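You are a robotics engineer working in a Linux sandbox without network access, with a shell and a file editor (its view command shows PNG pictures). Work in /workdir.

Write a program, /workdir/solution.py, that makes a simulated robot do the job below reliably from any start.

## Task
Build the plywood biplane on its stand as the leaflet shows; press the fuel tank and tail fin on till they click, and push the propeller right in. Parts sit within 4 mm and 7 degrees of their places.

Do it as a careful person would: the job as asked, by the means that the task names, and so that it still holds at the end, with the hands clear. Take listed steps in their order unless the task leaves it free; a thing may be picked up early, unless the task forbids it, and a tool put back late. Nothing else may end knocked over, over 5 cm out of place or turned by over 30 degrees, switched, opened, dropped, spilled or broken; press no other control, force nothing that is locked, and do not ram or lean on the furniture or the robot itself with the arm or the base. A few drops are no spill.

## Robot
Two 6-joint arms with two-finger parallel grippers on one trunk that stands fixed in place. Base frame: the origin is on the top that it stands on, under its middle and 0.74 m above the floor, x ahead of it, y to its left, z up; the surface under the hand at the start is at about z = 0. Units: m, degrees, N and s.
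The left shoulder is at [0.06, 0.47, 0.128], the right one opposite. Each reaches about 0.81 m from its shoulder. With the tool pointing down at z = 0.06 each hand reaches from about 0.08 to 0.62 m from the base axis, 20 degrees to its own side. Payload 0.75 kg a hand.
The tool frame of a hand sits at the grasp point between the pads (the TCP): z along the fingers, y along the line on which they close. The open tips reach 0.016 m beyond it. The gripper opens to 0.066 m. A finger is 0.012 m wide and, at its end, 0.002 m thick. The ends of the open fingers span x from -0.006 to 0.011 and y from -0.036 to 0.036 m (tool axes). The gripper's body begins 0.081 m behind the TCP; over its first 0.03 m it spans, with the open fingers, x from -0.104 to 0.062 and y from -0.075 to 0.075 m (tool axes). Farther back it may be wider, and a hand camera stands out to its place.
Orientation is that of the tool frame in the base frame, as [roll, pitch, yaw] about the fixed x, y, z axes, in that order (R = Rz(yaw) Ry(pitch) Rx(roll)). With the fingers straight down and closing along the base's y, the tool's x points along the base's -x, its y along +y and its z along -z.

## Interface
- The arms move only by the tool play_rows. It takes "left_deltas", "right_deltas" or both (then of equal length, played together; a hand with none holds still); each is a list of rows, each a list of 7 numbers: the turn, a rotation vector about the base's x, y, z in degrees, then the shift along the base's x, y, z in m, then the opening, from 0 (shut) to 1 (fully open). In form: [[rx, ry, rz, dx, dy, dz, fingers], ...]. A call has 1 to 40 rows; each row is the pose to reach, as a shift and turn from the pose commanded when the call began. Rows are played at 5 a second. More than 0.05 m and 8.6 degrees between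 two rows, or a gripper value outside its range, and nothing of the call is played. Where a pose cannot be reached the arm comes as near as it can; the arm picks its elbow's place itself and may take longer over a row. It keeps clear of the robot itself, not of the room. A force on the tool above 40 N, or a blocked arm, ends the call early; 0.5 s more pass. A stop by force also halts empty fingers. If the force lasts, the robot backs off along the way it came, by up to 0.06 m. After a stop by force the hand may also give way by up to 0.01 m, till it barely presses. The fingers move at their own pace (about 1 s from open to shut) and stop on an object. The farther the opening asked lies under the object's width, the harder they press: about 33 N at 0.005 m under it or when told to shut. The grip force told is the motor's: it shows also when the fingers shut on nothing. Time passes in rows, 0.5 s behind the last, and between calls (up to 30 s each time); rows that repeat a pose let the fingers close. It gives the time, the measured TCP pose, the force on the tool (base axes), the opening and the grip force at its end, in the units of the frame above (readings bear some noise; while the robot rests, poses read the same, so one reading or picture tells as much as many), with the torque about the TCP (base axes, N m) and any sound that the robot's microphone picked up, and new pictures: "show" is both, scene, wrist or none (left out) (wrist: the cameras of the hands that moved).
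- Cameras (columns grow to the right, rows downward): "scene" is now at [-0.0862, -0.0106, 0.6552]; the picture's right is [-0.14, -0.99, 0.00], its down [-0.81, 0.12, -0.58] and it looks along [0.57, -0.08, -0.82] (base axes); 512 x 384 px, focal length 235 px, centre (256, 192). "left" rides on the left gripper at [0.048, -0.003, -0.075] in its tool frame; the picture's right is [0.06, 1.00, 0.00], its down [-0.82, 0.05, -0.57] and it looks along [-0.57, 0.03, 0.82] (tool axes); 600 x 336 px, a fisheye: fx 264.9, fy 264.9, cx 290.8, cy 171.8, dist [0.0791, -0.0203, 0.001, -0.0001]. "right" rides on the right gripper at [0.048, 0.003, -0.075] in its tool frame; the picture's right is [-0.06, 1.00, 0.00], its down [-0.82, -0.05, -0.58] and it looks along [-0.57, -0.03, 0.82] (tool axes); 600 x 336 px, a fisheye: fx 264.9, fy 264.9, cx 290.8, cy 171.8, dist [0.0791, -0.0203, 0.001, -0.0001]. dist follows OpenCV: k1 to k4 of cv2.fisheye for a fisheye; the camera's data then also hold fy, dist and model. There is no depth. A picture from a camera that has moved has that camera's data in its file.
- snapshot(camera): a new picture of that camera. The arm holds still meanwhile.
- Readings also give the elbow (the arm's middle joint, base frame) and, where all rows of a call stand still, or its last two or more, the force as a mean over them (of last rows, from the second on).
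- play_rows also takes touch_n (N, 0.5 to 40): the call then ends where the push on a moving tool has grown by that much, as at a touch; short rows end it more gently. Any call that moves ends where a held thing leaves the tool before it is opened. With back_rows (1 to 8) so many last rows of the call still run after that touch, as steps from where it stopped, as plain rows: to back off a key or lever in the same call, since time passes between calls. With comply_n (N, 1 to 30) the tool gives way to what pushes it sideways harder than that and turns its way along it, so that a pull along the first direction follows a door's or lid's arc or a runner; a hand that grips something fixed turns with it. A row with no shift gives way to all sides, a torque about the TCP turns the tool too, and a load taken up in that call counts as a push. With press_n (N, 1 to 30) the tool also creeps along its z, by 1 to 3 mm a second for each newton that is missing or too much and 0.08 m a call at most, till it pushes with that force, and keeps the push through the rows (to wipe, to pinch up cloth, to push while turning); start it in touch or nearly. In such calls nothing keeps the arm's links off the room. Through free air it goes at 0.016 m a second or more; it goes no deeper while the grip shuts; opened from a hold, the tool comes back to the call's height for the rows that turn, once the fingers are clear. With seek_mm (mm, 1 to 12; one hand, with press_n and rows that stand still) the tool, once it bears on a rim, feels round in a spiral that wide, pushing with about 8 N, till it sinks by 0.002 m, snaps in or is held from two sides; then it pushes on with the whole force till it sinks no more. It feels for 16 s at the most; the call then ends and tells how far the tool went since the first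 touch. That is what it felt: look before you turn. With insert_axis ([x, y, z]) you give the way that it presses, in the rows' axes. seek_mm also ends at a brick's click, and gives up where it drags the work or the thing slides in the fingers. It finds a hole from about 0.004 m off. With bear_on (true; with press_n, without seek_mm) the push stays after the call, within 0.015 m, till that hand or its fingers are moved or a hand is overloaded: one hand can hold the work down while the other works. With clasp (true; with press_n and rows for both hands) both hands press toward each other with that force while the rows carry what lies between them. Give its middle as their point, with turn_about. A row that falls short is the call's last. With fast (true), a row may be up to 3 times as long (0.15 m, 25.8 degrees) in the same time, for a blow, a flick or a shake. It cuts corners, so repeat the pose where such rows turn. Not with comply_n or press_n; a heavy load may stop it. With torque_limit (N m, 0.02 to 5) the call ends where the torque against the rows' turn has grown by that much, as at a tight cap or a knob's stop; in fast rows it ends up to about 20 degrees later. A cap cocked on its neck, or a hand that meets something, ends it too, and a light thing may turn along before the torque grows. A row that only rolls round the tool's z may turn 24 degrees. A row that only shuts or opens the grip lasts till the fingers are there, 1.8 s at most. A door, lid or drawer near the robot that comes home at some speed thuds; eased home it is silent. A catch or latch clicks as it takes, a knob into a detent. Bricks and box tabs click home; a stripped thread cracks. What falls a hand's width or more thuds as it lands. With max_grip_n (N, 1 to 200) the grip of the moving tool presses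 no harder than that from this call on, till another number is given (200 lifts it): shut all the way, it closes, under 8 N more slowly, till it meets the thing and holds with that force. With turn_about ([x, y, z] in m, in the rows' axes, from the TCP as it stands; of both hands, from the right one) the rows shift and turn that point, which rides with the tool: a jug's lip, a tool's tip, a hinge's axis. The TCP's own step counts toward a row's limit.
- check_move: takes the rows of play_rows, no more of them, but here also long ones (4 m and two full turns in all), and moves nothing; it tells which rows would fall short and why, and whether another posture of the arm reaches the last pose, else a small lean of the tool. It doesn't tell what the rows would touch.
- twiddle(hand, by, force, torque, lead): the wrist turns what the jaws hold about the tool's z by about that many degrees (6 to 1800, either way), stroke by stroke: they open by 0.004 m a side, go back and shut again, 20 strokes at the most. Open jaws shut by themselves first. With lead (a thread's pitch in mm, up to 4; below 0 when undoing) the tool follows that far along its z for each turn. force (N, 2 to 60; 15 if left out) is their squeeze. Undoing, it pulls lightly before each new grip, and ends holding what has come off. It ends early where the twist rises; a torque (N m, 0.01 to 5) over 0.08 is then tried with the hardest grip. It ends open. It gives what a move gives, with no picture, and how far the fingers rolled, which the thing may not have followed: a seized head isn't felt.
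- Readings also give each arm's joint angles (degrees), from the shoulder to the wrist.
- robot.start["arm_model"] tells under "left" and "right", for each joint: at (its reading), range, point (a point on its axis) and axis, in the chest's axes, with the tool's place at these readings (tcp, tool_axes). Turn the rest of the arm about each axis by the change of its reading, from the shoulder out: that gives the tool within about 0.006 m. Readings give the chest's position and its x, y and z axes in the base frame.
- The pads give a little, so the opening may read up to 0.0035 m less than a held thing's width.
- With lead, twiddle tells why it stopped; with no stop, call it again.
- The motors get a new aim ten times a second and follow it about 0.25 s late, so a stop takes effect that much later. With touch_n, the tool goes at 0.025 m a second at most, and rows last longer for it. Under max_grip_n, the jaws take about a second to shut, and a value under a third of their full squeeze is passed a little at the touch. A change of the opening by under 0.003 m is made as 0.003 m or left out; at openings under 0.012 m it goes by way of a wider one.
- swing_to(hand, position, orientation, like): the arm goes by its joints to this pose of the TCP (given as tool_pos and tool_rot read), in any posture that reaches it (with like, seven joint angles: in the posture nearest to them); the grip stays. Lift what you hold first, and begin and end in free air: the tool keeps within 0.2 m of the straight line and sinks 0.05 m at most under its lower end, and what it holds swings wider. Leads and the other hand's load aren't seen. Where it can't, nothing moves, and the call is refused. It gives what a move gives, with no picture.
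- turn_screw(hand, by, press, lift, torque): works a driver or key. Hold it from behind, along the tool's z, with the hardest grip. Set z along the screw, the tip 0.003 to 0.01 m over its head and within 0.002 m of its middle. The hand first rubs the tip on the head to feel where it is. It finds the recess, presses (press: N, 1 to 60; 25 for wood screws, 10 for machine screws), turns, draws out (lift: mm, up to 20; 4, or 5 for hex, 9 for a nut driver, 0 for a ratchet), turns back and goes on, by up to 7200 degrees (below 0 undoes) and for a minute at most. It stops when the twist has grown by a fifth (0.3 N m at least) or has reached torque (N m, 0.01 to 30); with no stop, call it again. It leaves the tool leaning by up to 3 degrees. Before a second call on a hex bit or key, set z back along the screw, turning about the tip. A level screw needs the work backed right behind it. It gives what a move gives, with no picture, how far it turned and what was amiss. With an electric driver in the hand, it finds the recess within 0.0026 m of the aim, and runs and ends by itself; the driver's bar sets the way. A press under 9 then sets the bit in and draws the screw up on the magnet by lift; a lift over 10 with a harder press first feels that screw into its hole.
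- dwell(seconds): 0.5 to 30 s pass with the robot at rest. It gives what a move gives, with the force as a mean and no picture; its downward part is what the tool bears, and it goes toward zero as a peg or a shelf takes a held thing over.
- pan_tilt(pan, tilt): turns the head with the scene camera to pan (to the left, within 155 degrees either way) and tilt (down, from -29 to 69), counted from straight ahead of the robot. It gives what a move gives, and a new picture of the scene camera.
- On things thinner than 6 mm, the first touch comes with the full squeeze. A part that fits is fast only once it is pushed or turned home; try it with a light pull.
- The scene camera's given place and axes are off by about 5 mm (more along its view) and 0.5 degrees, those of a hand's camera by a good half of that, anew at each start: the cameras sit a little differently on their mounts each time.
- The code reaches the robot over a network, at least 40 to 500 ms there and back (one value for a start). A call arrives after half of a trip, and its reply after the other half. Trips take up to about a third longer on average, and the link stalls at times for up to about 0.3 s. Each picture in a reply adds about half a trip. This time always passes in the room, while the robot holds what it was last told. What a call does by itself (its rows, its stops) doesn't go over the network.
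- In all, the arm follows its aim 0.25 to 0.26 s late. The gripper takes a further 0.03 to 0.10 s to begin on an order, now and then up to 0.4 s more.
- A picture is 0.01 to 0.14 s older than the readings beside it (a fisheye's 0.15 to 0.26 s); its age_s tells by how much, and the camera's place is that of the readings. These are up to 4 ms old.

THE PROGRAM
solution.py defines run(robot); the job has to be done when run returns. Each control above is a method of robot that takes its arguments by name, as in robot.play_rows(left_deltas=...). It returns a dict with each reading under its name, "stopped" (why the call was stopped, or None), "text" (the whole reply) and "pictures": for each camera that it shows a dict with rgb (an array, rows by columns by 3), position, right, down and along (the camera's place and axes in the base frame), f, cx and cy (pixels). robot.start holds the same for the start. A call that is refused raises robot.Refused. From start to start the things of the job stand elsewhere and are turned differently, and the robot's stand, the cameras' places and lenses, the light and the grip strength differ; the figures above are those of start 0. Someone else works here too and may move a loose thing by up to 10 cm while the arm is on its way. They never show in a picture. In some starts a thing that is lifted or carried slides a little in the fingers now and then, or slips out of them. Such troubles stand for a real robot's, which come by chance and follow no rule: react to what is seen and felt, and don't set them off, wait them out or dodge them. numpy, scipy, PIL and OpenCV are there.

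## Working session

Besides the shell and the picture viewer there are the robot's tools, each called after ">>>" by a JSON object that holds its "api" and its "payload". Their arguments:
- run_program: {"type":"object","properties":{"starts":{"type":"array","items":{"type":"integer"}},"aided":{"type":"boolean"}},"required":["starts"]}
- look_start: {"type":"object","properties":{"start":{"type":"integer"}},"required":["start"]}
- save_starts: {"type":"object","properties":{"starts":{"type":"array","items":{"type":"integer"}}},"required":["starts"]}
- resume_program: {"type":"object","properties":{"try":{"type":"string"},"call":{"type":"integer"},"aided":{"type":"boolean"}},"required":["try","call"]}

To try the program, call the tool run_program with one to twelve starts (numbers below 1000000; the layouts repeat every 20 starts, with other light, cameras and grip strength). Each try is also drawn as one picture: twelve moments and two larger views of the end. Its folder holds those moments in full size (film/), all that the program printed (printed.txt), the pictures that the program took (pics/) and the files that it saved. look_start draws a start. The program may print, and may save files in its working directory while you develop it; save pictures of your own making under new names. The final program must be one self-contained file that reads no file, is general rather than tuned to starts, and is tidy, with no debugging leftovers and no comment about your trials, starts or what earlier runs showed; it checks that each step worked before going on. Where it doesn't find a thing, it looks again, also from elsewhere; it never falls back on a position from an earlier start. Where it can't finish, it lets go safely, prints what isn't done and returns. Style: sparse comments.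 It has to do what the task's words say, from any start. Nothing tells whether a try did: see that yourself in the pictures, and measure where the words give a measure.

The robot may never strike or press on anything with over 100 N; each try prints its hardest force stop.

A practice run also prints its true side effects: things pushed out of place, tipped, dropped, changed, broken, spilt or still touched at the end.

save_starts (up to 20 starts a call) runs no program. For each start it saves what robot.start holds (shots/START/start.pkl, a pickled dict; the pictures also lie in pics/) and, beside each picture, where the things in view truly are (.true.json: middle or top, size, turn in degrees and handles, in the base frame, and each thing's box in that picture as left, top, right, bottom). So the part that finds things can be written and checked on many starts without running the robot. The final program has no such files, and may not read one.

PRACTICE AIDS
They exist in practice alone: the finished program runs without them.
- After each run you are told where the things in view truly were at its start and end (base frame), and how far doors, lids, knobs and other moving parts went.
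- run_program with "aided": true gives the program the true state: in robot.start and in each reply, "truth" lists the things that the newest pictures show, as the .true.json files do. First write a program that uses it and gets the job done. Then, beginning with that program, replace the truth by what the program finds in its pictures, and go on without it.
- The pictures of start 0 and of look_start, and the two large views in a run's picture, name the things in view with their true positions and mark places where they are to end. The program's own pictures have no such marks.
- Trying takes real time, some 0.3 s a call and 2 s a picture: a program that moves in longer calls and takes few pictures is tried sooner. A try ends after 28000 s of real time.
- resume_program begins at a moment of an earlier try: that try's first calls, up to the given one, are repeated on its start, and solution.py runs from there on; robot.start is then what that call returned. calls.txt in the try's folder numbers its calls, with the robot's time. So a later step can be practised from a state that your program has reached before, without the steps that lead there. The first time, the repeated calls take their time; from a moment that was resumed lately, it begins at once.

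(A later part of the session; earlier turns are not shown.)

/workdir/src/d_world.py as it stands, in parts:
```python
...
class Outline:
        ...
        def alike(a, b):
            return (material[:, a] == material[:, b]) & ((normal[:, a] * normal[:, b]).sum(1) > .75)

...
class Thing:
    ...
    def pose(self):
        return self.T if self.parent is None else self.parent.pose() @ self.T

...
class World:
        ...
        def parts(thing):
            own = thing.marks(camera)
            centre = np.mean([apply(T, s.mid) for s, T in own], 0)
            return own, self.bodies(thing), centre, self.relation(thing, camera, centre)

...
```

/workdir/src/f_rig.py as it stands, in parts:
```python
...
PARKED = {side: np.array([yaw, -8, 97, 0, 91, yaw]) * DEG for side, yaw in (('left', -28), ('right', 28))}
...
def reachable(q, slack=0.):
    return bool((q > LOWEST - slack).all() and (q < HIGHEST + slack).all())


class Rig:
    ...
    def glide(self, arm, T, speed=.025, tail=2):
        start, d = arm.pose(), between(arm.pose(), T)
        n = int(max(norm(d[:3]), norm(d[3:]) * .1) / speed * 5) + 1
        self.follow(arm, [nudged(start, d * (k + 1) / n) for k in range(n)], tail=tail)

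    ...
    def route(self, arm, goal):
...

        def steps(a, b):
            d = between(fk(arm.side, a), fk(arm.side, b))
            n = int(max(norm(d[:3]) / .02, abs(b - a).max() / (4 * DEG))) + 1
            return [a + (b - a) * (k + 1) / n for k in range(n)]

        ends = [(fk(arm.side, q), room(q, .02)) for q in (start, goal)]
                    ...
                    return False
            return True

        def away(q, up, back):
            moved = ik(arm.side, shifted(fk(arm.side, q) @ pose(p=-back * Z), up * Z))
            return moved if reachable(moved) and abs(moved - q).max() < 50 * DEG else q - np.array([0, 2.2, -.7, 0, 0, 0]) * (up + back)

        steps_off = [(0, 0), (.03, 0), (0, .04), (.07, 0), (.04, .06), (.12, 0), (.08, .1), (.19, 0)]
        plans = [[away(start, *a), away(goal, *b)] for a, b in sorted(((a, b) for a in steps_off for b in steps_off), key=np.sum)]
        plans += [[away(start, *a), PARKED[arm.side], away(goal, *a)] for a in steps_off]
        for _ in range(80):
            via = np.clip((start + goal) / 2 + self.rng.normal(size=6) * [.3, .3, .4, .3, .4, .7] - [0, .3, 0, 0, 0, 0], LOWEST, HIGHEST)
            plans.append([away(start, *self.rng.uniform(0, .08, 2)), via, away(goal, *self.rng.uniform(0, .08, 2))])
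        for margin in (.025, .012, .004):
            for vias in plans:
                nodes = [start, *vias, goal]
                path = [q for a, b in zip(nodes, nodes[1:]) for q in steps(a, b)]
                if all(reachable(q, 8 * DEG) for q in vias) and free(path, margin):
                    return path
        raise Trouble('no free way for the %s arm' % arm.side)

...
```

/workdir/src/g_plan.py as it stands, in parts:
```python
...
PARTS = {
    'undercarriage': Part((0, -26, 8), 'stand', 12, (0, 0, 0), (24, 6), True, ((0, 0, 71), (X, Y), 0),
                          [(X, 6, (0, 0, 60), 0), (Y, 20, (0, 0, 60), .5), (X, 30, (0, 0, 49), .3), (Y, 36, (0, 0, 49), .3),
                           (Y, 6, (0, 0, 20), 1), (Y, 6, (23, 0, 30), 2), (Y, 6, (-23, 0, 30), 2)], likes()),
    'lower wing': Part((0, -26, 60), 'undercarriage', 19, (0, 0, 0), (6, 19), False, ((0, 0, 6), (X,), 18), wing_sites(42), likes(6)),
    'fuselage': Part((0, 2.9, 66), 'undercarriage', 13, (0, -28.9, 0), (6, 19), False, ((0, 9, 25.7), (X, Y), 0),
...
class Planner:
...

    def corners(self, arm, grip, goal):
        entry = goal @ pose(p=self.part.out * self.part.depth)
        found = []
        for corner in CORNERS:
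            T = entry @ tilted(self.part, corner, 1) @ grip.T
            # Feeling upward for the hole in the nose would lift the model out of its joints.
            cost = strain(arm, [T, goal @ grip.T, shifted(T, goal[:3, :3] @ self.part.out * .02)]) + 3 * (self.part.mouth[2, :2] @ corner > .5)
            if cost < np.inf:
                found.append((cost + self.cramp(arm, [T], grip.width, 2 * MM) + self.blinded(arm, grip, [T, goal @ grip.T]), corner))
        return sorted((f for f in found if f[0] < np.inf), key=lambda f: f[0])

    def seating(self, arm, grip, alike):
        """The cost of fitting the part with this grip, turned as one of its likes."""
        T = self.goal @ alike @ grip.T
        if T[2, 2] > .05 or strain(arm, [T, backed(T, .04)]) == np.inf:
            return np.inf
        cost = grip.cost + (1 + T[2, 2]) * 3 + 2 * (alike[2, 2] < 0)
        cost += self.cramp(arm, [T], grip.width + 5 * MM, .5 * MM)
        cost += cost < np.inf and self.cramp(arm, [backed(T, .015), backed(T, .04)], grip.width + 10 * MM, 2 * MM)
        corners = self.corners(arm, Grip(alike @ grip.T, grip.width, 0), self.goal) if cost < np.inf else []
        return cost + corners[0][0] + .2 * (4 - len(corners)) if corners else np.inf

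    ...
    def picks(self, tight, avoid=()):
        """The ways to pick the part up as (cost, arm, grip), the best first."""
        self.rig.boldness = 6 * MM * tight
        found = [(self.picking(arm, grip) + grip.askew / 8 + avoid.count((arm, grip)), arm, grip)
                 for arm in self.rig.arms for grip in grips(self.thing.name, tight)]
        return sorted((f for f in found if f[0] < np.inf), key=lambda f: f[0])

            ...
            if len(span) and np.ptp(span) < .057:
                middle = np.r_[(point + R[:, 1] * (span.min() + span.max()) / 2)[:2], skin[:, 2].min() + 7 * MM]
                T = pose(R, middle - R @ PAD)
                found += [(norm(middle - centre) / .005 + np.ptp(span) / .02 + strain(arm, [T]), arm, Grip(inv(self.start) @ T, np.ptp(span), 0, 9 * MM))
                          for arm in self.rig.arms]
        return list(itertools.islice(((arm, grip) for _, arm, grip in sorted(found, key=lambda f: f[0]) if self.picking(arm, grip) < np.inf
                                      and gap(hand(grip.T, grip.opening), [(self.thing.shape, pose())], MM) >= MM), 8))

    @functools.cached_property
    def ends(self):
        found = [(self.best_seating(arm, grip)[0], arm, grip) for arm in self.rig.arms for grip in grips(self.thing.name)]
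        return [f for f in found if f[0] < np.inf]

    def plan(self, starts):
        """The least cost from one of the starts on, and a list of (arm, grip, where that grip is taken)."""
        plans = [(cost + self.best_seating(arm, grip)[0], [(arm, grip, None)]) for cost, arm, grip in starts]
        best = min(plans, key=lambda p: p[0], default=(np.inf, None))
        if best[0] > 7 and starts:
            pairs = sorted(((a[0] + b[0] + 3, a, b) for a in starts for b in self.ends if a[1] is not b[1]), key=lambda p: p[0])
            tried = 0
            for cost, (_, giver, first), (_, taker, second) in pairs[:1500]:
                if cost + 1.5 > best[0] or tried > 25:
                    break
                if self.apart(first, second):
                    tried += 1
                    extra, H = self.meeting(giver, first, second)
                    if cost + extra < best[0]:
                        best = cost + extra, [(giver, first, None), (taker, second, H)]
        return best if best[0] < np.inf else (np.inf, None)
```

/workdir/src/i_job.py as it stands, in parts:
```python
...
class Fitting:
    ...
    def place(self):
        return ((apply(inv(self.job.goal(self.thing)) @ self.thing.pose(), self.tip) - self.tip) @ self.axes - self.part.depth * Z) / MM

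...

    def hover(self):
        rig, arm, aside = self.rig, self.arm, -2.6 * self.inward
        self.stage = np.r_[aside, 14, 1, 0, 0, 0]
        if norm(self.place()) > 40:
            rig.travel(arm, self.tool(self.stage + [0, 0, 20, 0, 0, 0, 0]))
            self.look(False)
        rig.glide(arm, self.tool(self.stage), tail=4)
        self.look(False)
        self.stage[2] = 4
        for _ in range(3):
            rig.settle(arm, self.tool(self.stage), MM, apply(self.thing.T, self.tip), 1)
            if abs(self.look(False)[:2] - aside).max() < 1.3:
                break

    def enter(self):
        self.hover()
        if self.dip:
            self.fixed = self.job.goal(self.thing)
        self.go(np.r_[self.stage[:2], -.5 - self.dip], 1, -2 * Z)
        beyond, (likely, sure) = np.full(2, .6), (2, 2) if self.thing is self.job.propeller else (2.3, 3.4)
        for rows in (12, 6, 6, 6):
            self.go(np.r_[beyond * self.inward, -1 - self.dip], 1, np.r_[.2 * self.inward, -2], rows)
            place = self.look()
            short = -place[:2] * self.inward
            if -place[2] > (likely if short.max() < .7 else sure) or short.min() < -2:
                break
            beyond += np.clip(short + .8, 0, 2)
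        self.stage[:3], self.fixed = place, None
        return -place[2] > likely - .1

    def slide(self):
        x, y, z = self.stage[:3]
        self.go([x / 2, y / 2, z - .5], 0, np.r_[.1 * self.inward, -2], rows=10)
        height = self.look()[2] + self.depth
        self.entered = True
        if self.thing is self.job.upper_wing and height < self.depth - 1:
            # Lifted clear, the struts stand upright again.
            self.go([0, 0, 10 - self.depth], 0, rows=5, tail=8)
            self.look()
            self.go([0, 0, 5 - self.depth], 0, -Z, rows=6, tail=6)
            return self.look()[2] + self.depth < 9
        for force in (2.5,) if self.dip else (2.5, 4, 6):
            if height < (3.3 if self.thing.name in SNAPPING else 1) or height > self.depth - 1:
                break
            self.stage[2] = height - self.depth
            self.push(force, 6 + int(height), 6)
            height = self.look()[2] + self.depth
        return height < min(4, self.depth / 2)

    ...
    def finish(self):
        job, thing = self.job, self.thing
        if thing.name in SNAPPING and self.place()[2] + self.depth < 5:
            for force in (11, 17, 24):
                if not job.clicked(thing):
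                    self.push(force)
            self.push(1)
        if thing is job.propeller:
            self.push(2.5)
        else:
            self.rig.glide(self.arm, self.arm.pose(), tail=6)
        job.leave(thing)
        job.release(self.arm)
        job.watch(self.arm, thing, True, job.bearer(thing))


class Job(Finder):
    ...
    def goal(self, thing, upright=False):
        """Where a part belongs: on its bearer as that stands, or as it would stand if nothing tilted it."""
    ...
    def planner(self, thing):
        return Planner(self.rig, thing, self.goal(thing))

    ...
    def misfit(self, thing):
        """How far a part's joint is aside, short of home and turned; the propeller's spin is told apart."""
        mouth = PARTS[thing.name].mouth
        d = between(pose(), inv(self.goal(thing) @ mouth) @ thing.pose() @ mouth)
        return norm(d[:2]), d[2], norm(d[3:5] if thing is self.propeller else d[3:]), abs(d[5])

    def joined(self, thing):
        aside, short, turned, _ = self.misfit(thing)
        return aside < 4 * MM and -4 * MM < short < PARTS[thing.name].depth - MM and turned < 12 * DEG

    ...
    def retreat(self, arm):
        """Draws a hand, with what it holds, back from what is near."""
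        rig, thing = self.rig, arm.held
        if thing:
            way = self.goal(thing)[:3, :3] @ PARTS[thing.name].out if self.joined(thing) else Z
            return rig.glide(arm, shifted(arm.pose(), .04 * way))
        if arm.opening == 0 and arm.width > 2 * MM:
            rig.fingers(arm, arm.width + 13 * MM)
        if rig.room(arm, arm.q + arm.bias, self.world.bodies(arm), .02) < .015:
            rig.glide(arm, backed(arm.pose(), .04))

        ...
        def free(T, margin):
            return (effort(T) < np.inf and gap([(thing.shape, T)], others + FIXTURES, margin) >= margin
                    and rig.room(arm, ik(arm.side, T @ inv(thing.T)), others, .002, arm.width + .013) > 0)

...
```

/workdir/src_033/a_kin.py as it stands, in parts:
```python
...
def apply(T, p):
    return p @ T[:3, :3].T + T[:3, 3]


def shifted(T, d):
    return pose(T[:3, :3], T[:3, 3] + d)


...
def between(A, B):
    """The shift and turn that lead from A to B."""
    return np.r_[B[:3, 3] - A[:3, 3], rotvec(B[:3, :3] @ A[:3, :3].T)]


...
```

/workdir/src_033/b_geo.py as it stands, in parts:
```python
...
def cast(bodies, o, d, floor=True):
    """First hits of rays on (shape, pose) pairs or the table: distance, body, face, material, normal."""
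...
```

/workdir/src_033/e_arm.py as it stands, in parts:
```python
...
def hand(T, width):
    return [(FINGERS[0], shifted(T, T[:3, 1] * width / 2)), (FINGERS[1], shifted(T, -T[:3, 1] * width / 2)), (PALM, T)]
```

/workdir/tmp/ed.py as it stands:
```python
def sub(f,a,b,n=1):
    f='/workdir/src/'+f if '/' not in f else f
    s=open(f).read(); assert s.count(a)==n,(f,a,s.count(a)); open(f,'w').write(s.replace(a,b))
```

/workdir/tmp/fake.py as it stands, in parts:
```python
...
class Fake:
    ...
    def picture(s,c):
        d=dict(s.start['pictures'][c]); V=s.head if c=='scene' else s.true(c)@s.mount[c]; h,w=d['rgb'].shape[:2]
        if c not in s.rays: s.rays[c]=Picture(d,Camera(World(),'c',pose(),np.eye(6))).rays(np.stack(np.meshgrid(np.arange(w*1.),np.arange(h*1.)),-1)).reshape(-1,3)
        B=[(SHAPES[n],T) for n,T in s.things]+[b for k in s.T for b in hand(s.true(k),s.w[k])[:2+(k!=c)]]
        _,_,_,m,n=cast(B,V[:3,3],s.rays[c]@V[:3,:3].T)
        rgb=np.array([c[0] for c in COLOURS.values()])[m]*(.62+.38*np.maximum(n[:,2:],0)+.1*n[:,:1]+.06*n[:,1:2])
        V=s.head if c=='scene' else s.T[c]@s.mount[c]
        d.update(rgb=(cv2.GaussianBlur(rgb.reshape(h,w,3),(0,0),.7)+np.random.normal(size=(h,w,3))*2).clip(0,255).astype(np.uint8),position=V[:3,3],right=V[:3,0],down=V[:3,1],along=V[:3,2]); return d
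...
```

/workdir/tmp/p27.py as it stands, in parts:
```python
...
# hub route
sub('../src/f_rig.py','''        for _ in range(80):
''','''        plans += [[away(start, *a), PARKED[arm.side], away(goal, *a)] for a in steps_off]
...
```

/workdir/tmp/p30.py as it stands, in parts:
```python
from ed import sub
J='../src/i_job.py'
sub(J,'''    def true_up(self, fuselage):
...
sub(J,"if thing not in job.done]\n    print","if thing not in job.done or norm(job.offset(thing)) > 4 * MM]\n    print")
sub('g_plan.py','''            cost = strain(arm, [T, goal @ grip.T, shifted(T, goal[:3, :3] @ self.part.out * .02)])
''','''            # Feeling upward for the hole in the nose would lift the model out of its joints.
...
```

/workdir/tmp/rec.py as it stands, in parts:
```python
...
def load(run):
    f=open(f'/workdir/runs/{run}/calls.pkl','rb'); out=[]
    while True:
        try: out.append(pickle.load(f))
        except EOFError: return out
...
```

```bash
cd /workdir; cp -r src src_035; cd tmp; cat > p40.py <<'E'
from ed import sub
sub('f_rig.py','''        def steps(a, b):
            d = between(fk(arm.side, a), fk(arm.side, b))
            n = int(max(norm(d[:3]) / .02, abs(b - a).max() / (4 * DEG))) + 1
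            return [a + (b - a) * (k + 1) / n for k in range(n)]
''','''        def steps(nodes, fineness):
            path = []
            for a, b in zip(nodes, nodes[1:]):
                d = between(fk(arm.side, a), fk(arm.side, b))
                n = int(fineness * max(norm(d[:3]) / .02, abs(b - a).max() / (4 * DEG))) + 1
                path += [a + (b - a) * (k + 1) / n for k in range(n)]
            return path
''')
sub('f_rig.py','''        plans = [[away(start, *a), away(goal, *b)] for a, b in sorted(((a, b) for a in steps_off for b in steps_off), key=np.sum)]
        plans += [[away(start, *a), PARKED[arm.side], away(goal, *a)] for a in steps_off]
''','''        # A hand with little room round it always steps off first.
        pairs = itertools.product(*(steps_off[int(g < .01):] for _, g in ends))
        plans = [[away(start, *a), away(goal, *b)] for a, b in sorted(pairs, key=np.sum)]
        plans += [[away(start, *a), PARKED[arm.side], away(goal, *a)] for a in steps_off[1:]]
''')
sub('f_rig.py','''                path = [q for a, b in zip(nodes, nodes[1:]) for q in steps(a, b)]
                if all(reachable(q, 8 * DEG) for q in vias) and free(path, margin):
                    return path
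''','''                if all(reachable(q, 8 * DEG) for q in vias) and all(free(steps(nodes, fineness), margin) for fineness in (1, 3)):
                    return steps(nodes, 1)
''')
sub('g_plan.py','''    def corners(self, arm, grip, goal):
''','''    @functools.cached_property
    def surroundings(self):
        points = np.vstack([apply(B, shape.skin) for shape, B in self.obstacles])
        points = points[norm(points - apply(self.goal @ self.part.mouth, self.part.depth * Z), axis=1) < .035]
        return points[::len(points) // 40 + 1]

    def hidden(self, arm, T, width):
        """The share of what lies round the joint that is behind the fingers or outside the picture."""
        view = T @ arm.camera.T
        far = norm(self.surroundings - view[:3, 3], axis=1)
        rays = (self.surroundings - view[:3, 3]) / far[:, None]
        outside = (abs(rays @ view[:3, :2]) > [.82, .55]).any(1)
        return (outside | (cast(hand(T, width)[:2], view[:3, 3], rays, False)[0] < far)).sum() / max(len(far), 1)

    def corners(self, arm, grip, goal):
''')
sub('g_plan.py','''        cost = grip.cost + (1 + T[2, 2]) * 3 + 2 * (alike[2, 2] < 0)
''','''        hovering = shifted(T, self.goal[:3, :3] @ self.part.out * (self.part.depth + 4 * MM))
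        cost = grip.cost + (1 + T[2, 2]) * 3 + 2 * (alike[2, 2] < 0) + 8 * self.hidden(arm, hovering, grip.width) ** 2
''')
sub('i_job.py','for force in (11, 17, 24):','for force in (11, 17):')
sub('i_job.py','''    def hover(self):
''','''    def astray(self):
        """Whether the propeller's shaft is beside the hole, where it would prise the nose up."""
        return self.thing is self.job.propeller and abs(self.place()[:2]).max() > 3.5

    def hover(self):
''')
sub('i_job.py','return -place[2] > likely - .1\n','return -place[2] > likely - .1 and not self.astray()\n')
sub('i_job.py','''or height > self.depth - 1:
                break''','''or height > self.depth - 1 or self.astray():
                break''')
sub('i_job.py','''            way = self.goal(thing)[:3, :3] @ PARTS[thing.name].out if self.joined(thing) else Z
            return rig.glide(arm, shifted(arm.pose(), .04 * way))
''','''            aside, short, *_ = self.misfit(thing)
            way = self.goal(thing)[:3, :3] @ PARTS[thing.name].out if aside < .015 and abs(short) < .03 else Z
            return rig.glide(arm, shifted(arm.pose(), .04 * way))
''')
E
cat ed.py; python3 p40.py; cat t38.py
```

```text
def sub(f,a,b,n=1):
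    f='/workdir/src/'+f if '/' not in f else f
    s=open(f).read(); assert s.count(a)==n,(f,a,s.count(a)); open(f,'w').write(s.replace(a,b))
# plans of all steps from the saved states of runs
import sys,pickle,glob; sys.path[:0]=[sys.argv[1],'/workdir/tmp']
from i_job import *
for r in sorted(glob.glob('/workdir/runs/'+sys.argv[2])):
    out=''
    for k in map(int,sys.argv[3].split(',')):
        try: job=pickle.load(open(r+'/state_%d.pkl'%k,'rb'))[1]
        except OSError: continue
        for t in job.world.things: t.shape=SHAPES.get(t.name)
        job.rig.rng=np.random.default_rng(0); t=job.parts[k]; P=Planner(job.rig,t,job.goal(t)); c,p=P.plan(P.picks(False))
        out+=' %s %.1f%s'%(t.name[:3],c,'/'.join('%s%d'%(a.side[0],round(g.width*1e3)) for a,g,_ in p or []))
    print(r.split('_start')[1],out,flush=True)
```

```bash
cd /workdir; export OMP_NUM_THREADS=1; cat > tmp/t44.py <<'E'
# plans of all steps from the saved states of runs
import sys,pickle,glob; sys.path[:0]=[sys.argv[1],'/workdir/tmp']
from i_job import *
for r in sorted(glob.glob('/workdir/runs/'+sys.argv[2])):
    for k in range(10):
        try: job=pickle.load(open(r+'/state_%d.pkl'%k,'rb'))[1]
        except OSError: continue
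        for t in job.world.things: t.shape=SHAPES.get(t.name)
        job.rig.rng=np.random.default_rng(0); t=job.parts[k]; P=job.planner(t); c,p=P.plan(P.picks(False))
        print(r.split('_start')[1],t.name[:5],'/'.join('%s%d%s%s%+d'%(a.side[0],round(g.width*1e3),(apply(g.T,PAD)*1e3).round().astype(int).tolist(),(g.T[:3,2].round(1)+0).tolist(),np.sign(g.T[:3,1].sum())) for a,g,_ in p or []).replace(' ',''),'%.1f'%c,flush=True)
E
(timeout 560 python3 tmp/t44.py /workdir/src_035 '035_*' > tmp/a.txt 2>&1 &) ; time timeout 560 python3 tmp/t44.py /workdir/src '035_*' > tmp/b.txt 2>&1; wc -l tmp/a.txt tmp/b.txt; paste tmp/a.txt tmp/b.txt | awk '$3!=$7 {print $1,$2,$3,$4,"->",$7,$8}'
```

```text
  115 tmp/a.txt
  115 tmp/b.txt
  230 total
120 fusel r18[0,-29,24][0.0,-0.3,-1.0]-1 0.8 -> r18[0,-29,24][0.0,0.0,-1.0]-1 0.8
121 strut r6[0,0,32][0.0,0.0,-1.0]-1 0.1 -> r6[0,0,32][0.0,0.3,-1.0]-1 0.3
121 prope r6[32,-8,10][0.0,0.0,-1.0]-1 1.9 -> r6[-32,-8,10][-0.3,0.0,-1.0]-1 2.6
122 strut r6[0,0,54][0.0,0.5,-0.9]-1 1.5 -> r6[0,0,54][0.0,0.3,-1.0]-1 1.6
122 tailp inf 122 ->  
123 tank inf 123 ->  
123 fin l28[0,-1,8][-1.0,0.0,0.3]-1/r6[0,2,22][0.0,0.0,-1.0]+1 6.3 -> l28[0,-1,8][-1.0,0.0,0.3]-1/r6[0,2,22][0.0,-0.3,-1.0]+1 6.3
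123 prope r6[-32,-8,10][0.3,0.0,-1.0]+1 3.8 -> r6[-19,-8,10][0.5,0.0,-0.9]+1 6.3
125 strut r6[0,0,32][0.0,0.0,-1.0]-1 0.0 -> r6[0,0,32][0.0,0.3,-1.0]-1 0.2
125 tank l36[0,0,8][0.0,0.0,-1.0]-1 2.4 -> l20[0,0,9][0.0,0.3,-1.0]+1 2.4
125 prope r6[32,-8,10][0.3,0.0,-1.0]+1/l6[-19,-8,10][0.5,0.0,0.9]+1 8.1 -> r6[32,-8,10][-0.3,0.0,-1.0]+1/l6[-19,-8,10][0.5,0.0,0.9]+1 8.1
126 fusel r18[0,-29,24][0.0,0.3,-1.0]+1 0.7 -> r18[0,-29,24][0.0,0.3,-1.0]-1 0.8
126 strut r6[0,0,32][0.0,0.0,-1.0]-1 0.0 -> r6[0,0,32][0.0,0.3,-1.0]-1 0.2
127 strut r6[0,0,32][0.0,0.0,-1.0]-1 0.0 -> r6[0,0,32][0.0,0.3,-1.0]-1 0.2
127 fin l28[0,-1,8][-1.0,0.0,0.0]+1/r6[0,7,33][0.0,0.5,-0.9]-1 6.5 -> l28[0,-1,8][-1.0,0.0,0.0]+1/r6[0,2,22][0.0,0.3,-1.0]-1 6.6
128 strut r6[0,0,32][0.0,0.0,-1.0]-1 0.0 -> r6[0,0,32][0.0,0.3,-1.0]-1 0.2
130 strut r6[0,0,32][0.0,0.0,-1.0]-1 0.1 -> r36[0,0,52][0.0,0.0,-1.0]-1 0.3
130 tailp l34[0,0,5][0.0,0.0,-1.0]+1/r6[28,9,3][-0.9,-0.5,0.0]+1 12.9 -> l34[0,0,5][0.3,0.0,-1.0]+1/r6[28,9,3][-0.3,-1.0,0.0]-1 12.8
134 strut r36[0,0,52][-0.3,0.0,-1.0]-1 0.5 -> r36[0,0,52][0.0,0.0,-1.0]-1 0.5
134 prope r6[-32,-8,10][0.0,0.0,-1.0]+1 1.2 -> r6[32,-8,10][0.3,0.0,-1.0]+1 2.6
135 strut r6[0,0,32][0.0,0.0,-1.0]-1 0.0 -> r36[0,0,52][0.0,0.0,-1.0]-1 0.3
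135 prope r6[32,-8,10][0.0,0.0,-1.0]-1 1.7 -> r6[-32,-8,10][0.0,0.0,-1.0]-1 2.2
139 fin l28[0,-1,8][-1.0,0.0,0.0]+1/r6[0,2,22][0.0,0.0,-1.0]+1 5.3 -> l28[0,-1,8][-1.0,0.0,0.0]+1/r6[0,2,22][0.0,0.0,-1.0]-1 5.6
139 prope r6[-32,-8,10][0.0,0.0,-1.0]+1 1.2 -> r6[32,-8,10][0.3,0.0,-1.0]+1 1.7
real	1m59.992s
user	1m51.235s
sys	0m1.532s
```

```bash
cd /workdir/tmp; export OMP_NUM_THREADS=1; python3 - <<'E'
from ed import sub
sub('g_plan.py','8 * self.hidden(arm, hovering, grip.width) ** 2','10 * max(self.hidden(arm, hovering, grip.width) - .3, 0)')
E
cd /workdir; (timeout 560 python3 tmp/fake.py 7 > tmp/f.txt 2>&1 &) ; timeout 560 python3 tmp/t44.py /workdir/src '035_*' > tmp/b.txt 2>&1;  paste tmp/a.txt tmp/b.txt | awk '$3!=$7 {print $1,$2,$3,$4,"->",$7,$8}'; sleep 100; tail -5 tmp/f.txt | cut -c1-200
```

```text
121 prope r6[32,-8,10][0.0,0.0,-1.0]-1 1.9 -> r6[-32,-8,10][-0.3,0.0,-1.0]-1 2.6
122 strut r6[0,0,54][0.0,0.5,-0.9]-1 1.5 -> r6[0,0,54][0.0,0.3,-1.0]-1 1.5
122 tailp inf 122 ->  
123 tank inf 123 ->  
123 prope r6[-32,-8,10][0.3,0.0,-1.0]+1 3.8 -> r6[-19,-8,10][0.5,0.0,-0.9]+1 6.3
125 prope r6[32,-8,10][0.3,0.0,-1.0]+1/l6[-19,-8,10][0.5,0.0,0.9]+1 8.1 -> r6[32,-8,10][-0.3,0.0,-1.0]+1/l6[-19,-8,10][0.5,0.0,0.9]+1 8.1
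130 tailp l34[0,0,5][0.0,0.0,-1.0]+1/r6[28,9,3][-0.9,-0.5,0.0]+1 12.9 -> l34[0,0,5][0.3,0.0,-1.0]+1/r6[28,9,3][-0.3,-1.0,0.0]-1 12.8
134 prope r6[-32,-8,10][0.0,0.0,-1.0]+1 1.2 -> r6[32,-8,10][0.3,0.0,-1.0]+1 1.9
135 prope r6[32,-8,10][0.0,0.0,-1.0]-1 1.7 -> r6[-32,-8,10][0.0,0.0,-1.0]-1 2.2
139 prope r6[-32,-8,10][0.0,0.0,-1.0]+1 1.2 -> r6[32,-8,10][0.3,0.0,-1.0]+1 1.7
done 10
```

```bash
cd /workdir; cat src/h_find.py
```

```text
from g_plan import *
# ---------------------------------------------------------------- finding things

STEPS = ['undercarriage', 'lower wing', 'fuselage', 'strut', 'strut', 'upper wing', 'tank', 'tailplane', 'fin', 'propeller']
HEAD_POSES = [(0, 55), (12, 62), (-25, 50), (25, 50)]
SIGHT = unit(np.array([-.36, 0, .93]))
ANY_WAY = [unit(np.array(v, float)) for v in itertools.product((-1, 0, 1), repeat=3) if any(v)]


def holder(name, x, y, z, yaw=0):
    return name, pose(rz(yaw * DEG), np.array([x, y, z]) * MM)


HOLDERS = {'wing board': [holder('upper wing', 0, 68, 25), holder('lower wing', 0, -5, 25), holder('tailplane', -72, -76, 25)],
           'fuselage board': [holder('strut', 16.5, -46, 4), holder('strut', 54.5, -46, 4), holder('propeller', 90.5, -30, 33, 90),
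                              holder('fuselage', -15.4, 52, 16, -90), holder('undercarriage', -66, -48, 4)]}


def upright(up):
    return rx(np.pi) if up @ Z < -.99 else turn(unit(np.cross(up, Z)) * np.arccos(min(up @ Z, 1)))


@functools.cache
def rests(name):
    """The ways up, in its own axes, in which a part can lie on a level top."""
    shape = SHAPES[name]
    points = np.random.default_rng(0).uniform(shape.lo, shape.hi, (4000, 3))
    middle = points[np.min([piece.distance(points) for piece in shape.pieces], 0) < 0].mean(0)
    hull, found = ConvexHull(shape.corners), []
    normals, heights = hull.equations[:, :3], -hull.equations @ np.r_[middle, 1]
    for k in np.argsort(heights):
        rise = heights - heights[k] * (normals @ normals[k])
        if rise.min() > -1e-5 and (rise > .012 * MM)[normals @ normals[k] < .9999].all() and all(-normals[k] @ up < .9 for up in found):
            found.append(-normals[k])
    return found


class Search:
    """Where a picture differs from what is known, and how a missing thing would explain that."""

    def __init__(self, picture, world):
        self.picture, self.world, self.cargo = picture, world, []
        self.cost = np.minimum(picture.table[Picture.index(picture.image)], 7).astype(np.float32)
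        self.update()

    def laden(self, name, T):
        return [(SHAPES[name], T)] + [(shape, T @ B) for shape, B in self.cargo]

    def update(self):
        self.view, self.known = self.picture.camera.pose(), self.world.bodies() + FEET
        (w, h), eye = self.picture.size, self.view[:3, 3]
        uv = np.stack(np.meshgrid(np.arange(1., w + 1, 3), np.arange(1., h + 1, 3)), -1)
        rays = self.picture.rays(uv).reshape(-1, 3) @ self.view[:3, :3].T
        far, body, _, material, _ = cast(self.known, eye, rays)
        self.ground = (eye + rays * far[:, None]).reshape(*uv.shape[:2], 3)
        valid = ((self.ground[..., :2] > self.world.mat[0]) & (self.ground[..., :2] < self.world.mat[1])).all(-1) & self.picture.within(uv, 0)
        low = np.array([s.hi[2] < .1 and s not in (*FINGERS, PALM) for s, _ in self.known] + [True])[body]
        valid &= (norm(self.ground, axis=-1) > .06) & (low & (far < (1.2 if self.picture.lens is None else .42))).reshape(valid.shape)

        def full(mask):
            return np.kron(mask.reshape(valid.shape).astype(np.uint8), np.ones((3, 3), np.uint8))[:h, :w]

        usual = np.full((h, w), 7, np.float32)
        for m in np.unique(material):
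            usual = np.where(cv2.dilate(full(material == m), np.ones((5, 5))), np.minimum(usual, self.cost[..., m]), usual)
        self.evidence = usual[..., None] - self.cost - .7
        # On a grey board a white thing shows by its edges alone.
        light, size = np.log(self.picture.image.mean(2) + 8), 5 if self.picture.lens is None else 15
        board = cv2.erode(full(material == GREY), np.ones((5 + size // 3,) * 2))
        busy = (abs(cv2.GaussianBlur(light, (0, 0), .8) - cv2.GaussianBlur(light, (0, 0), 1.8)) > .014) * board
        busy = cv2.morphologyEx(busy, cv2.MORPH_CLOSE, cv2.getStructuringElement(cv2.MORPH_ELLIPSE, (size, size)))
        bright = light > cv2.GaussianBlur(light * board, (0, 0), 3 * size) / (cv2.GaussianBlur(board * 1., (0, 0), 3 * size) + 1e-6) + .13
        self.evidence[..., WHITE] = np.where(board, cv2.erode(busy, np.ones((2, 2))) * (2.7 + 3 * bright) - 1, self.evidence[..., WHITE])
        self.evidence *= full(valid)[..., None]

    def blobs(self, shape):
        main = [m for m in shape.materials if MATERIALS[m] not in ('dark', 'edge')]
        worth = (self.evidence[..., shape.materials].max(-1) > 1.5).astype(np.uint8)
        count, labels, boxes, middles = cv2.connectedComponentsWithStats(cv2.morphologyEx(worth, cv2.MORPH_CLOSE, np.ones((3, 3))))
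        strength = np.maximum(self.evidence[..., main].max(-1).ravel() - 1.5, 0)
        total, mass = np.bincount(labels.ravel(), strength > 0, count), np.bincount(labels.ravel(), strength, count)
        found = []
        for k in np.argsort(-mass[1:])[:12] + 1:
            u, v = middles[k].astype(int) // 3
            point = self.ground[v, u]
            share = total[k] * (norm(point - self.view[:3, 3]) / self.picture.f) ** 2 / shape.area
            if share > .03 and point[0] < .55 and point[2] < .15:
                found.append((abs(np.log(share / .5)) - np.log(mass[k] / total[k]), point, boxes[k, :4]))
        return [f[1:] for f in sorted(found, key=lambda f: f[0])[:4]]

    def guesses(self, name, point, box, ups):
        """Slides the thing's silhouettes over one blob."""
        shape, eye, half = SHAPES[name], self.view[:3, 3], 14 if name in PARTS else 22
        ahead = unit(point - eye)
        right = unit(np.cross(ahead, self.view[:3, 1]))
        axes = np.array([right, np.cross(ahead, right), ahead])
        pitch = shape.radius / half / (norm(point - eye) - .02)
        reach = half + int(min(max(box[2:]) / 2 / self.picture.f / pitch, 50)) + 3

        def fan(n):
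            d = np.stack([*np.meshgrid(*[np.arange(-n, n + 1) * pitch] * 2), np.ones((2 * n + 1,) * 2)], -1) @ axes
            return d / norm(d, axis=-1, keepdims=True)

        wide, narrow = fan(reach), fan(half).reshape(-1, 3)
        uv = self.picture.project(wide @ self.view[:3, :3]).astype(np.float32)
        blur = max(pitch * self.picture.f * .4, .3)
        maps = {m: cv2.remap(cv2.GaussianBlur(self.evidence[..., m], (0, 0), blur), uv[..., 0], uv[..., 1], cv2.INTER_LINEAR)
                for s, _ in self.laden(name, pose()) for m in s.materials}
        found = []
        for up in ups:
            for yaw in np.arange(0, 360, 20 if shape.radius < .04 else 10):
                R = rz(yaw * DEG) @ upright(up)
                height = shape.mid @ R[2] + (point[2] - (shape.corners @ R[2]).min() if name in PARTS else 0)

                def placed(d):
                    return pose(R, eye + d * (height - eye[2]) / min(d[2], -.05) - R @ shape.mid)

                _, body, _, material, _ = cast(self.laden(name, placed(ahead)), eye, narrow, floor=False)
                material = np.where(body >= 0, material, -1).reshape(2 * half + 1, -1)
                score = sum(cv2.matchTemplate(maps[m], (material == m).astype(np.float32), cv2.TM_CCORR) for m in maps)
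                v, u = np.unravel_index(score.argmax(), score.shape)
                found.append((score[v, u] * (pitch * self.picture.f) ** 2, placed(wide[v + half, u + half])))
        return found

    def agreement(self, name, T, rays=3000):
        """The evidence under the thing's silhouette, in all and on average, and how much of it is in view."""
        own = self.laden(name, T)
        uv = self.picture.project(apply(inv(self.view) @ T, SHAPES[name].skin))
        lo, hi = np.maximum(uv.min(0), 0), np.minimum(uv.max(0), self.picture.size - 1)
        step = max(1, np.sqrt(np.prod(np.maximum(hi - lo, 0)) / rays))
        grid = np.stack(np.meshgrid(np.arange(lo[0], hi[0], step), np.arange(lo[1], hi[1], step)), -1).reshape(-1, 2).round()
        _, body, _, material, _ = cast(own + self.known, self.view[:3, 3], self.picture.rays(grid) @ self.view[:3, :3].T)
        mine = (body >= 0) & (body < len(own))
        u, v = grid[mine].astype(int).T
        evidence = self.evidence[v, u, material[mine]].sum()
        return evidence * step ** 2, evidence / max(len(u), 1), self.picture.within(uv, 0).mean()

    def candidates(self, name, ups, hunches=()):
        shape, tried, results = SHAPES[name], [], []
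        guesses = [g for point, box in self.blobs(shape) for g in self.guesses(name, point, box, ups)]
        guesses = sorted(guesses + [(self.agreement(name, T, 500)[0] * 1.3, T) for T in hunches], key=lambda g: -g[0])
        for score, T in guesses[:150]:
            corners = np.vstack([apply(B, s.corners) for s, B in self.laden(name, T)])
            if score <= max(.4 * guesses[0][0], 0) or len(tried) >= (10 if max([0] + [r[0] for r in results]) > .8 else 30):
                break
            if any(norm(corners[::2, None] - other, axis=2).min(1).max() < min(.3 * shape.radius, .025) for other in tried):
                continue
            tried.append(corners)
            free = np.array([1, 1, 1] if name in PARTS else [.02, .02, 1])
            for k in (1, .4):
                centre = apply(T, shape.mid)
                cov = spread(free[::-1].clip(None, 1)[[0, 0, 2]] * shape.radius * 70 * k, free * min(.3 / shape.radius + 2, 13) * k)
                ray = unit(centre - self.view[:3, 3])
                cov[:3, :3] += np.outer(ray, ray) * (.012 * k * free[0]) ** 2
                fit = Fit(self.picture, self.laden(name, T), self.known, centre, cov)
                T = nudged(pose(p=centre), fit.motion) @ pose(p=-centre) @ T
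                if fit.support < .25:
                    break
            results.append((fit.support, *self.agreement(name, T), T, fit))
        return results


class Finder:
    """Keeps track of the things of the job."""

    def __init__(self, rig):
        self.rig, self.world = rig, rig.world
        self.furniture = {name: self.missing(name) for name in ('stand', 'wing board', 'fuselage board', 'leaflet')}
        self.parts = [self.missing(name) for name in STEPS]
        self.find_furniture(Picture(rig.robot.start['pictures']['scene'], rig.head))

    def missing(self, name):
        thing = Thing(self.world, name, pose(), spread(1, 1))
        thing.found = False
        return thing

    def identify(self, thing, search, ups, hunches=(), least=.55):
        """Takes the best fitting of the search's candidates for the thing, if one is good enough."""
        search.cargo = [(p.shape, inv(thing.pose()) @ p.pose()) for p in self.parts if p.found and p.on(thing)]
        if not thing.T[:3, 3].any():
            search.cargo = [(SHAPES[name], T) for name, T in HOLDERS.get(thing.name, [])[:3]]
        found = [c for c in search.candidates(thing.name, ups, hunches)
                 if c[0] > least and c[2] > .3 and c[3] > .6 and -.015 < apply(c[4], thing.shape.corners)[:, 2].min() < .15]
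        if not found:
            return False
        *_, T, fit = max(found, key=lambda c: c[0] ** 2 * c[1])
        thing.reset(T, spread(30, 20) if thing in self.parts else spread(np.array([30, 30, .1]), np.array([.1, .1, 10])))
        thing.found = thing.seen = True
        G = self.world.relation(thing, search.picture.camera, thing.centre())
        self.world.constrain(G, np.zeros(6), np.linalg.inv(fit.information / 4 + np.linalg.inv(spread(15, 10))))
        search.update()
        return True

    def fill(self, board):
        """Supposes that the parts which are still missing are in the board's holders."""
        supposed = []
        for name, T in HOLDERS.get(board.name, []):
            thing = next((p for p in self.parts if p.name == name and not p.found), None)
            if thing and gap([(thing.shape, board.pose() @ T)], [b for p in self.parts for b in p.bodies()], MM) >= MM:
                thing.reset(T, spread(np.array([1, 1, .4]), np.array([.5, .5, .8])), board)
                thing.found = True
                supposed.append(thing)
        return supposed

    def find_furniture(self, picture):
        lost = [t for t in self.furniture.values() if not t.seen and (t.name != 'leaflet' or not t.found)]
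        before = [(t.found, t.T) for t in lost]
        for thing in lost:
            thing.found = False
        search = Search(picture, self.world) if lost else None
        for thing, (found, T) in zip(lost, before):
            if thing.name == 'leaflet':
                self.identify(thing, search, [], [pose(rz(a * DEG), (x, y, 0)) for x in np.arange(.47, .67, .03)
                                                  for y in np.arange(-.24, .25, .04) for a in (-105, -90, -75)])
            elif self.identify(thing, search, [Z], [T] * found):
                if not found and self.fill(thing):
                    search.update()
            else:
                thing.found = found

    def survey(self):
        rig = self.rig
        for arm in rig.arms:
            if not arm.looks:
                rig.calibrate(arm)
        for pan, tilt in HEAD_POSES:
            self.clear_view()
            self.find_furniture(rig.look_round(pan, tilt))
            if all(t.found for t in self.furniture.values()):
                break
        # The wall on the left leaves a margin beside the boards.
        rig.wall = max([rig.wall] + [apply(T, s.corners)[:, 1].max() + .13 for name in HOLDERS for s, T in self.furniture[name].bodies()])
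        self.world.mat[:, 1] = rig.wall - 1.2, rig.wall - .02
        for name in ('fuselage board', 'wing board', 'stand'):
            board = self.furniture[name]
            if not board.found:
                raise Trouble('the %s is not to be seen' % name)
            held = [p for p in self.parts if p.parent is board]
            self.inspect(board, *held, distance=.25)
            if not board.seen:
                self.look_over()
                self.inspect(board, *held, distance=.25)
            for part in held:
                part.found = part.seen
        for part in self.parts:
            if not part.found:
                self.search(part)

    def clear_view(self):
        for arm in self.rig.arms:
            self.rig.park(arm)

    def viewpoint(self, points, distance, arms, visited, thing, side):
        """An arm, and a pose from which its camera has a good view of the points."""
        rig, options, centre = self.rig, [], points.mean(0)
        for arm in arms:
            eye = arm.camera.T[:3, 3]
            for yaw, lean in itertools.product(range(0, 360, 15), (0, 15, 30, 45)):
                R = rz(yaw * DEG) @ DOWN @ ry(-lean * DEG)
                T = pose(R, centre - R @ (eye + SIGHT * distance))
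                cost = strain(arm, [T]) * .7 + abs(lean - 15) / 40 + norm(ik(arm.side, T) - arm.q) * .3 + 4 * (R @ SIGHT) @ side
                options.append((cost + sum(3 * np.exp(-(norm(apply(T, eye) - v) / distance * 1.5) ** 2) for v in visited), arm, T))
        best, others = (np.inf, None, None), self.world.bodies(thing, *rig.arms)
        for cost, arm, T in sorted(options, key=lambda o: o[0]):
            if cost >= best[0]:
                break
            eye = apply(T, arm.camera.T[:3, 3])
            far = norm(points - eye, axis=1)
            cost += 4 * (cast(others, eye, (points - eye) / far[:, None])[0] < far - 3 * MM).mean()
            if cost < best[0] and rig.room(arm, ik(arm.side, T), others + (thing.bodies() if thing else []), .021, WIDEST) > .02:
                best = cost, arm, T
        if best[1] is None and distance > .26:
            raise Trouble('no place to look from')
        return best[1:] if best[1] else self.viewpoint(points, distance + .04, arms, visited, thing, side)

    def go_and_see(self, points, distance, visited, thing=None, side=0 * Z):
        rig = self.rig
        arm, T = self.viewpoint(points, distance, [a for a in rig.arms if not a.held], visited, thing, side)
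        rig.park(rig.other(arm))
        rig.travel(arm, T)
        rig.fingers(arm, WIDEST)
        visited.append(arm.camera.pose()[:3, 3])
        return arm

    def inspect(self, thing, *others, distance=.17, visited=None, side=0 * Z):
        """Looks closely at a thing where it is thought to be, if possible from the given side."""
        arm = self.go_and_see(apply(thing.pose(), thing.shape.skin[::5]), distance, [] if visited is None else visited, thing, side)
        return self.rig.look(arm, thing, *others)

    def rest(self, thing):
        """A loose part touches what is under it."""
        points = apply(thing.pose(), thing.shape.corners)
        under = [b for t in self.furniture.values() for b in t.bodies()]
        height = np.min([points[:, 2]] + [s.pieces[0].distance(apply(inv(T), points)) for s, T in under], 0)
        if abs(height.min()) < 8 * MM:
            G = about(-points[height.argmin()])[2:3] @ thing.jacobian()
            self.world.constrain(G, -height.min(keepdims=True), np.eye(1) * (.7 * MM) ** 2)
            up = max((thing.pose()[:3, :3] @ up for up in rests(thing.name)), key=lambda up: up[2])
            if up[2] > np.cos(10 * DEG) and gap(thing.bodies(), self.world.bodies(thing), 3 * MM) > 2 * MM:
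                self.world.constrain(thing.jacobian()[3:5], np.cross(up, Z)[:2], np.eye(2) * (.7 * DEG) ** 2)

    def recognise(self, thing, picture, visited):
        """Searches a close picture for a part, and confirms it from another side."""
        search = Search(picture, self.world)
        if not (self.identify(thing, search, rests(thing.name), least=.7) or self.identify(thing, search, ANY_WAY, least=.5)):
            return False
        self.rest(thing)
        for _ in range(3):
            picture = self.inspect(thing, distance=.11 + thing.shape.radius, visited=visited)
            if thing.seen and thing.fit.support > .65:
                self.rest(thing)
                return True
            thing.found = False
            if not self.identify(thing, Search(picture, self.world), rests(thing.name) + ANY_WAY, [thing.pose()], .5):
                break
        thing.found = False
        return False

    def look_over(self):
        self.clear_view()
        for pan, tilt in HEAD_POSES:
            self.find_furniture(self.rig.look_round(pan, tilt))
            if all(t.seen for t in self.furniture.values() if t.name != 'leaflet'):
                break

    def locate(self, thing):
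        """Looks for a part where it was, then there again if what it lay on has been moved, then all over."""
        for _ in range(thing.found * (1 + (thing.parent is not None))):
            self.inspect(thing)
            if thing.seen:
                return
            if thing.parent is not None:
                self.look_over()
        self.search(thing)

    def search(self, thing):
        """Finds a part: where the head sees something of its colour, or else by going over the table."""
        last, visited = thing.centre() if thing.T[:3, 3].any() else self.furniture['wing board'].centre(), []
        thing.found = False
        for pan, tilt in HEAD_POSES[:2]:
            self.clear_view()
            picture = self.rig.look_round(pan, tilt)
            self.find_furniture(picture)
            for point, _ in Search(picture, self.world).blobs(thing.shape)[:3]:
                if self.search_at(thing, point, visited):
                    return
        for point in sorted(np.array(list(itertools.product((.12, .27, .42), np.arange(-.52, .5, .165), [0]))), key=lambda p: norm(p - last)):
            if self.search_at(thing, point, visited):
                return
        raise Trouble('the %s is not to be found' % thing.name)

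    def search_at(self, thing, point, visited):
        try:
            arm = self.go_and_see(np.array([point + .01 * Z]), .21, visited)
            return self.recognise(thing, self.rig.look(arm), visited)
        except Trouble:
            thing.found = False
            return False
```

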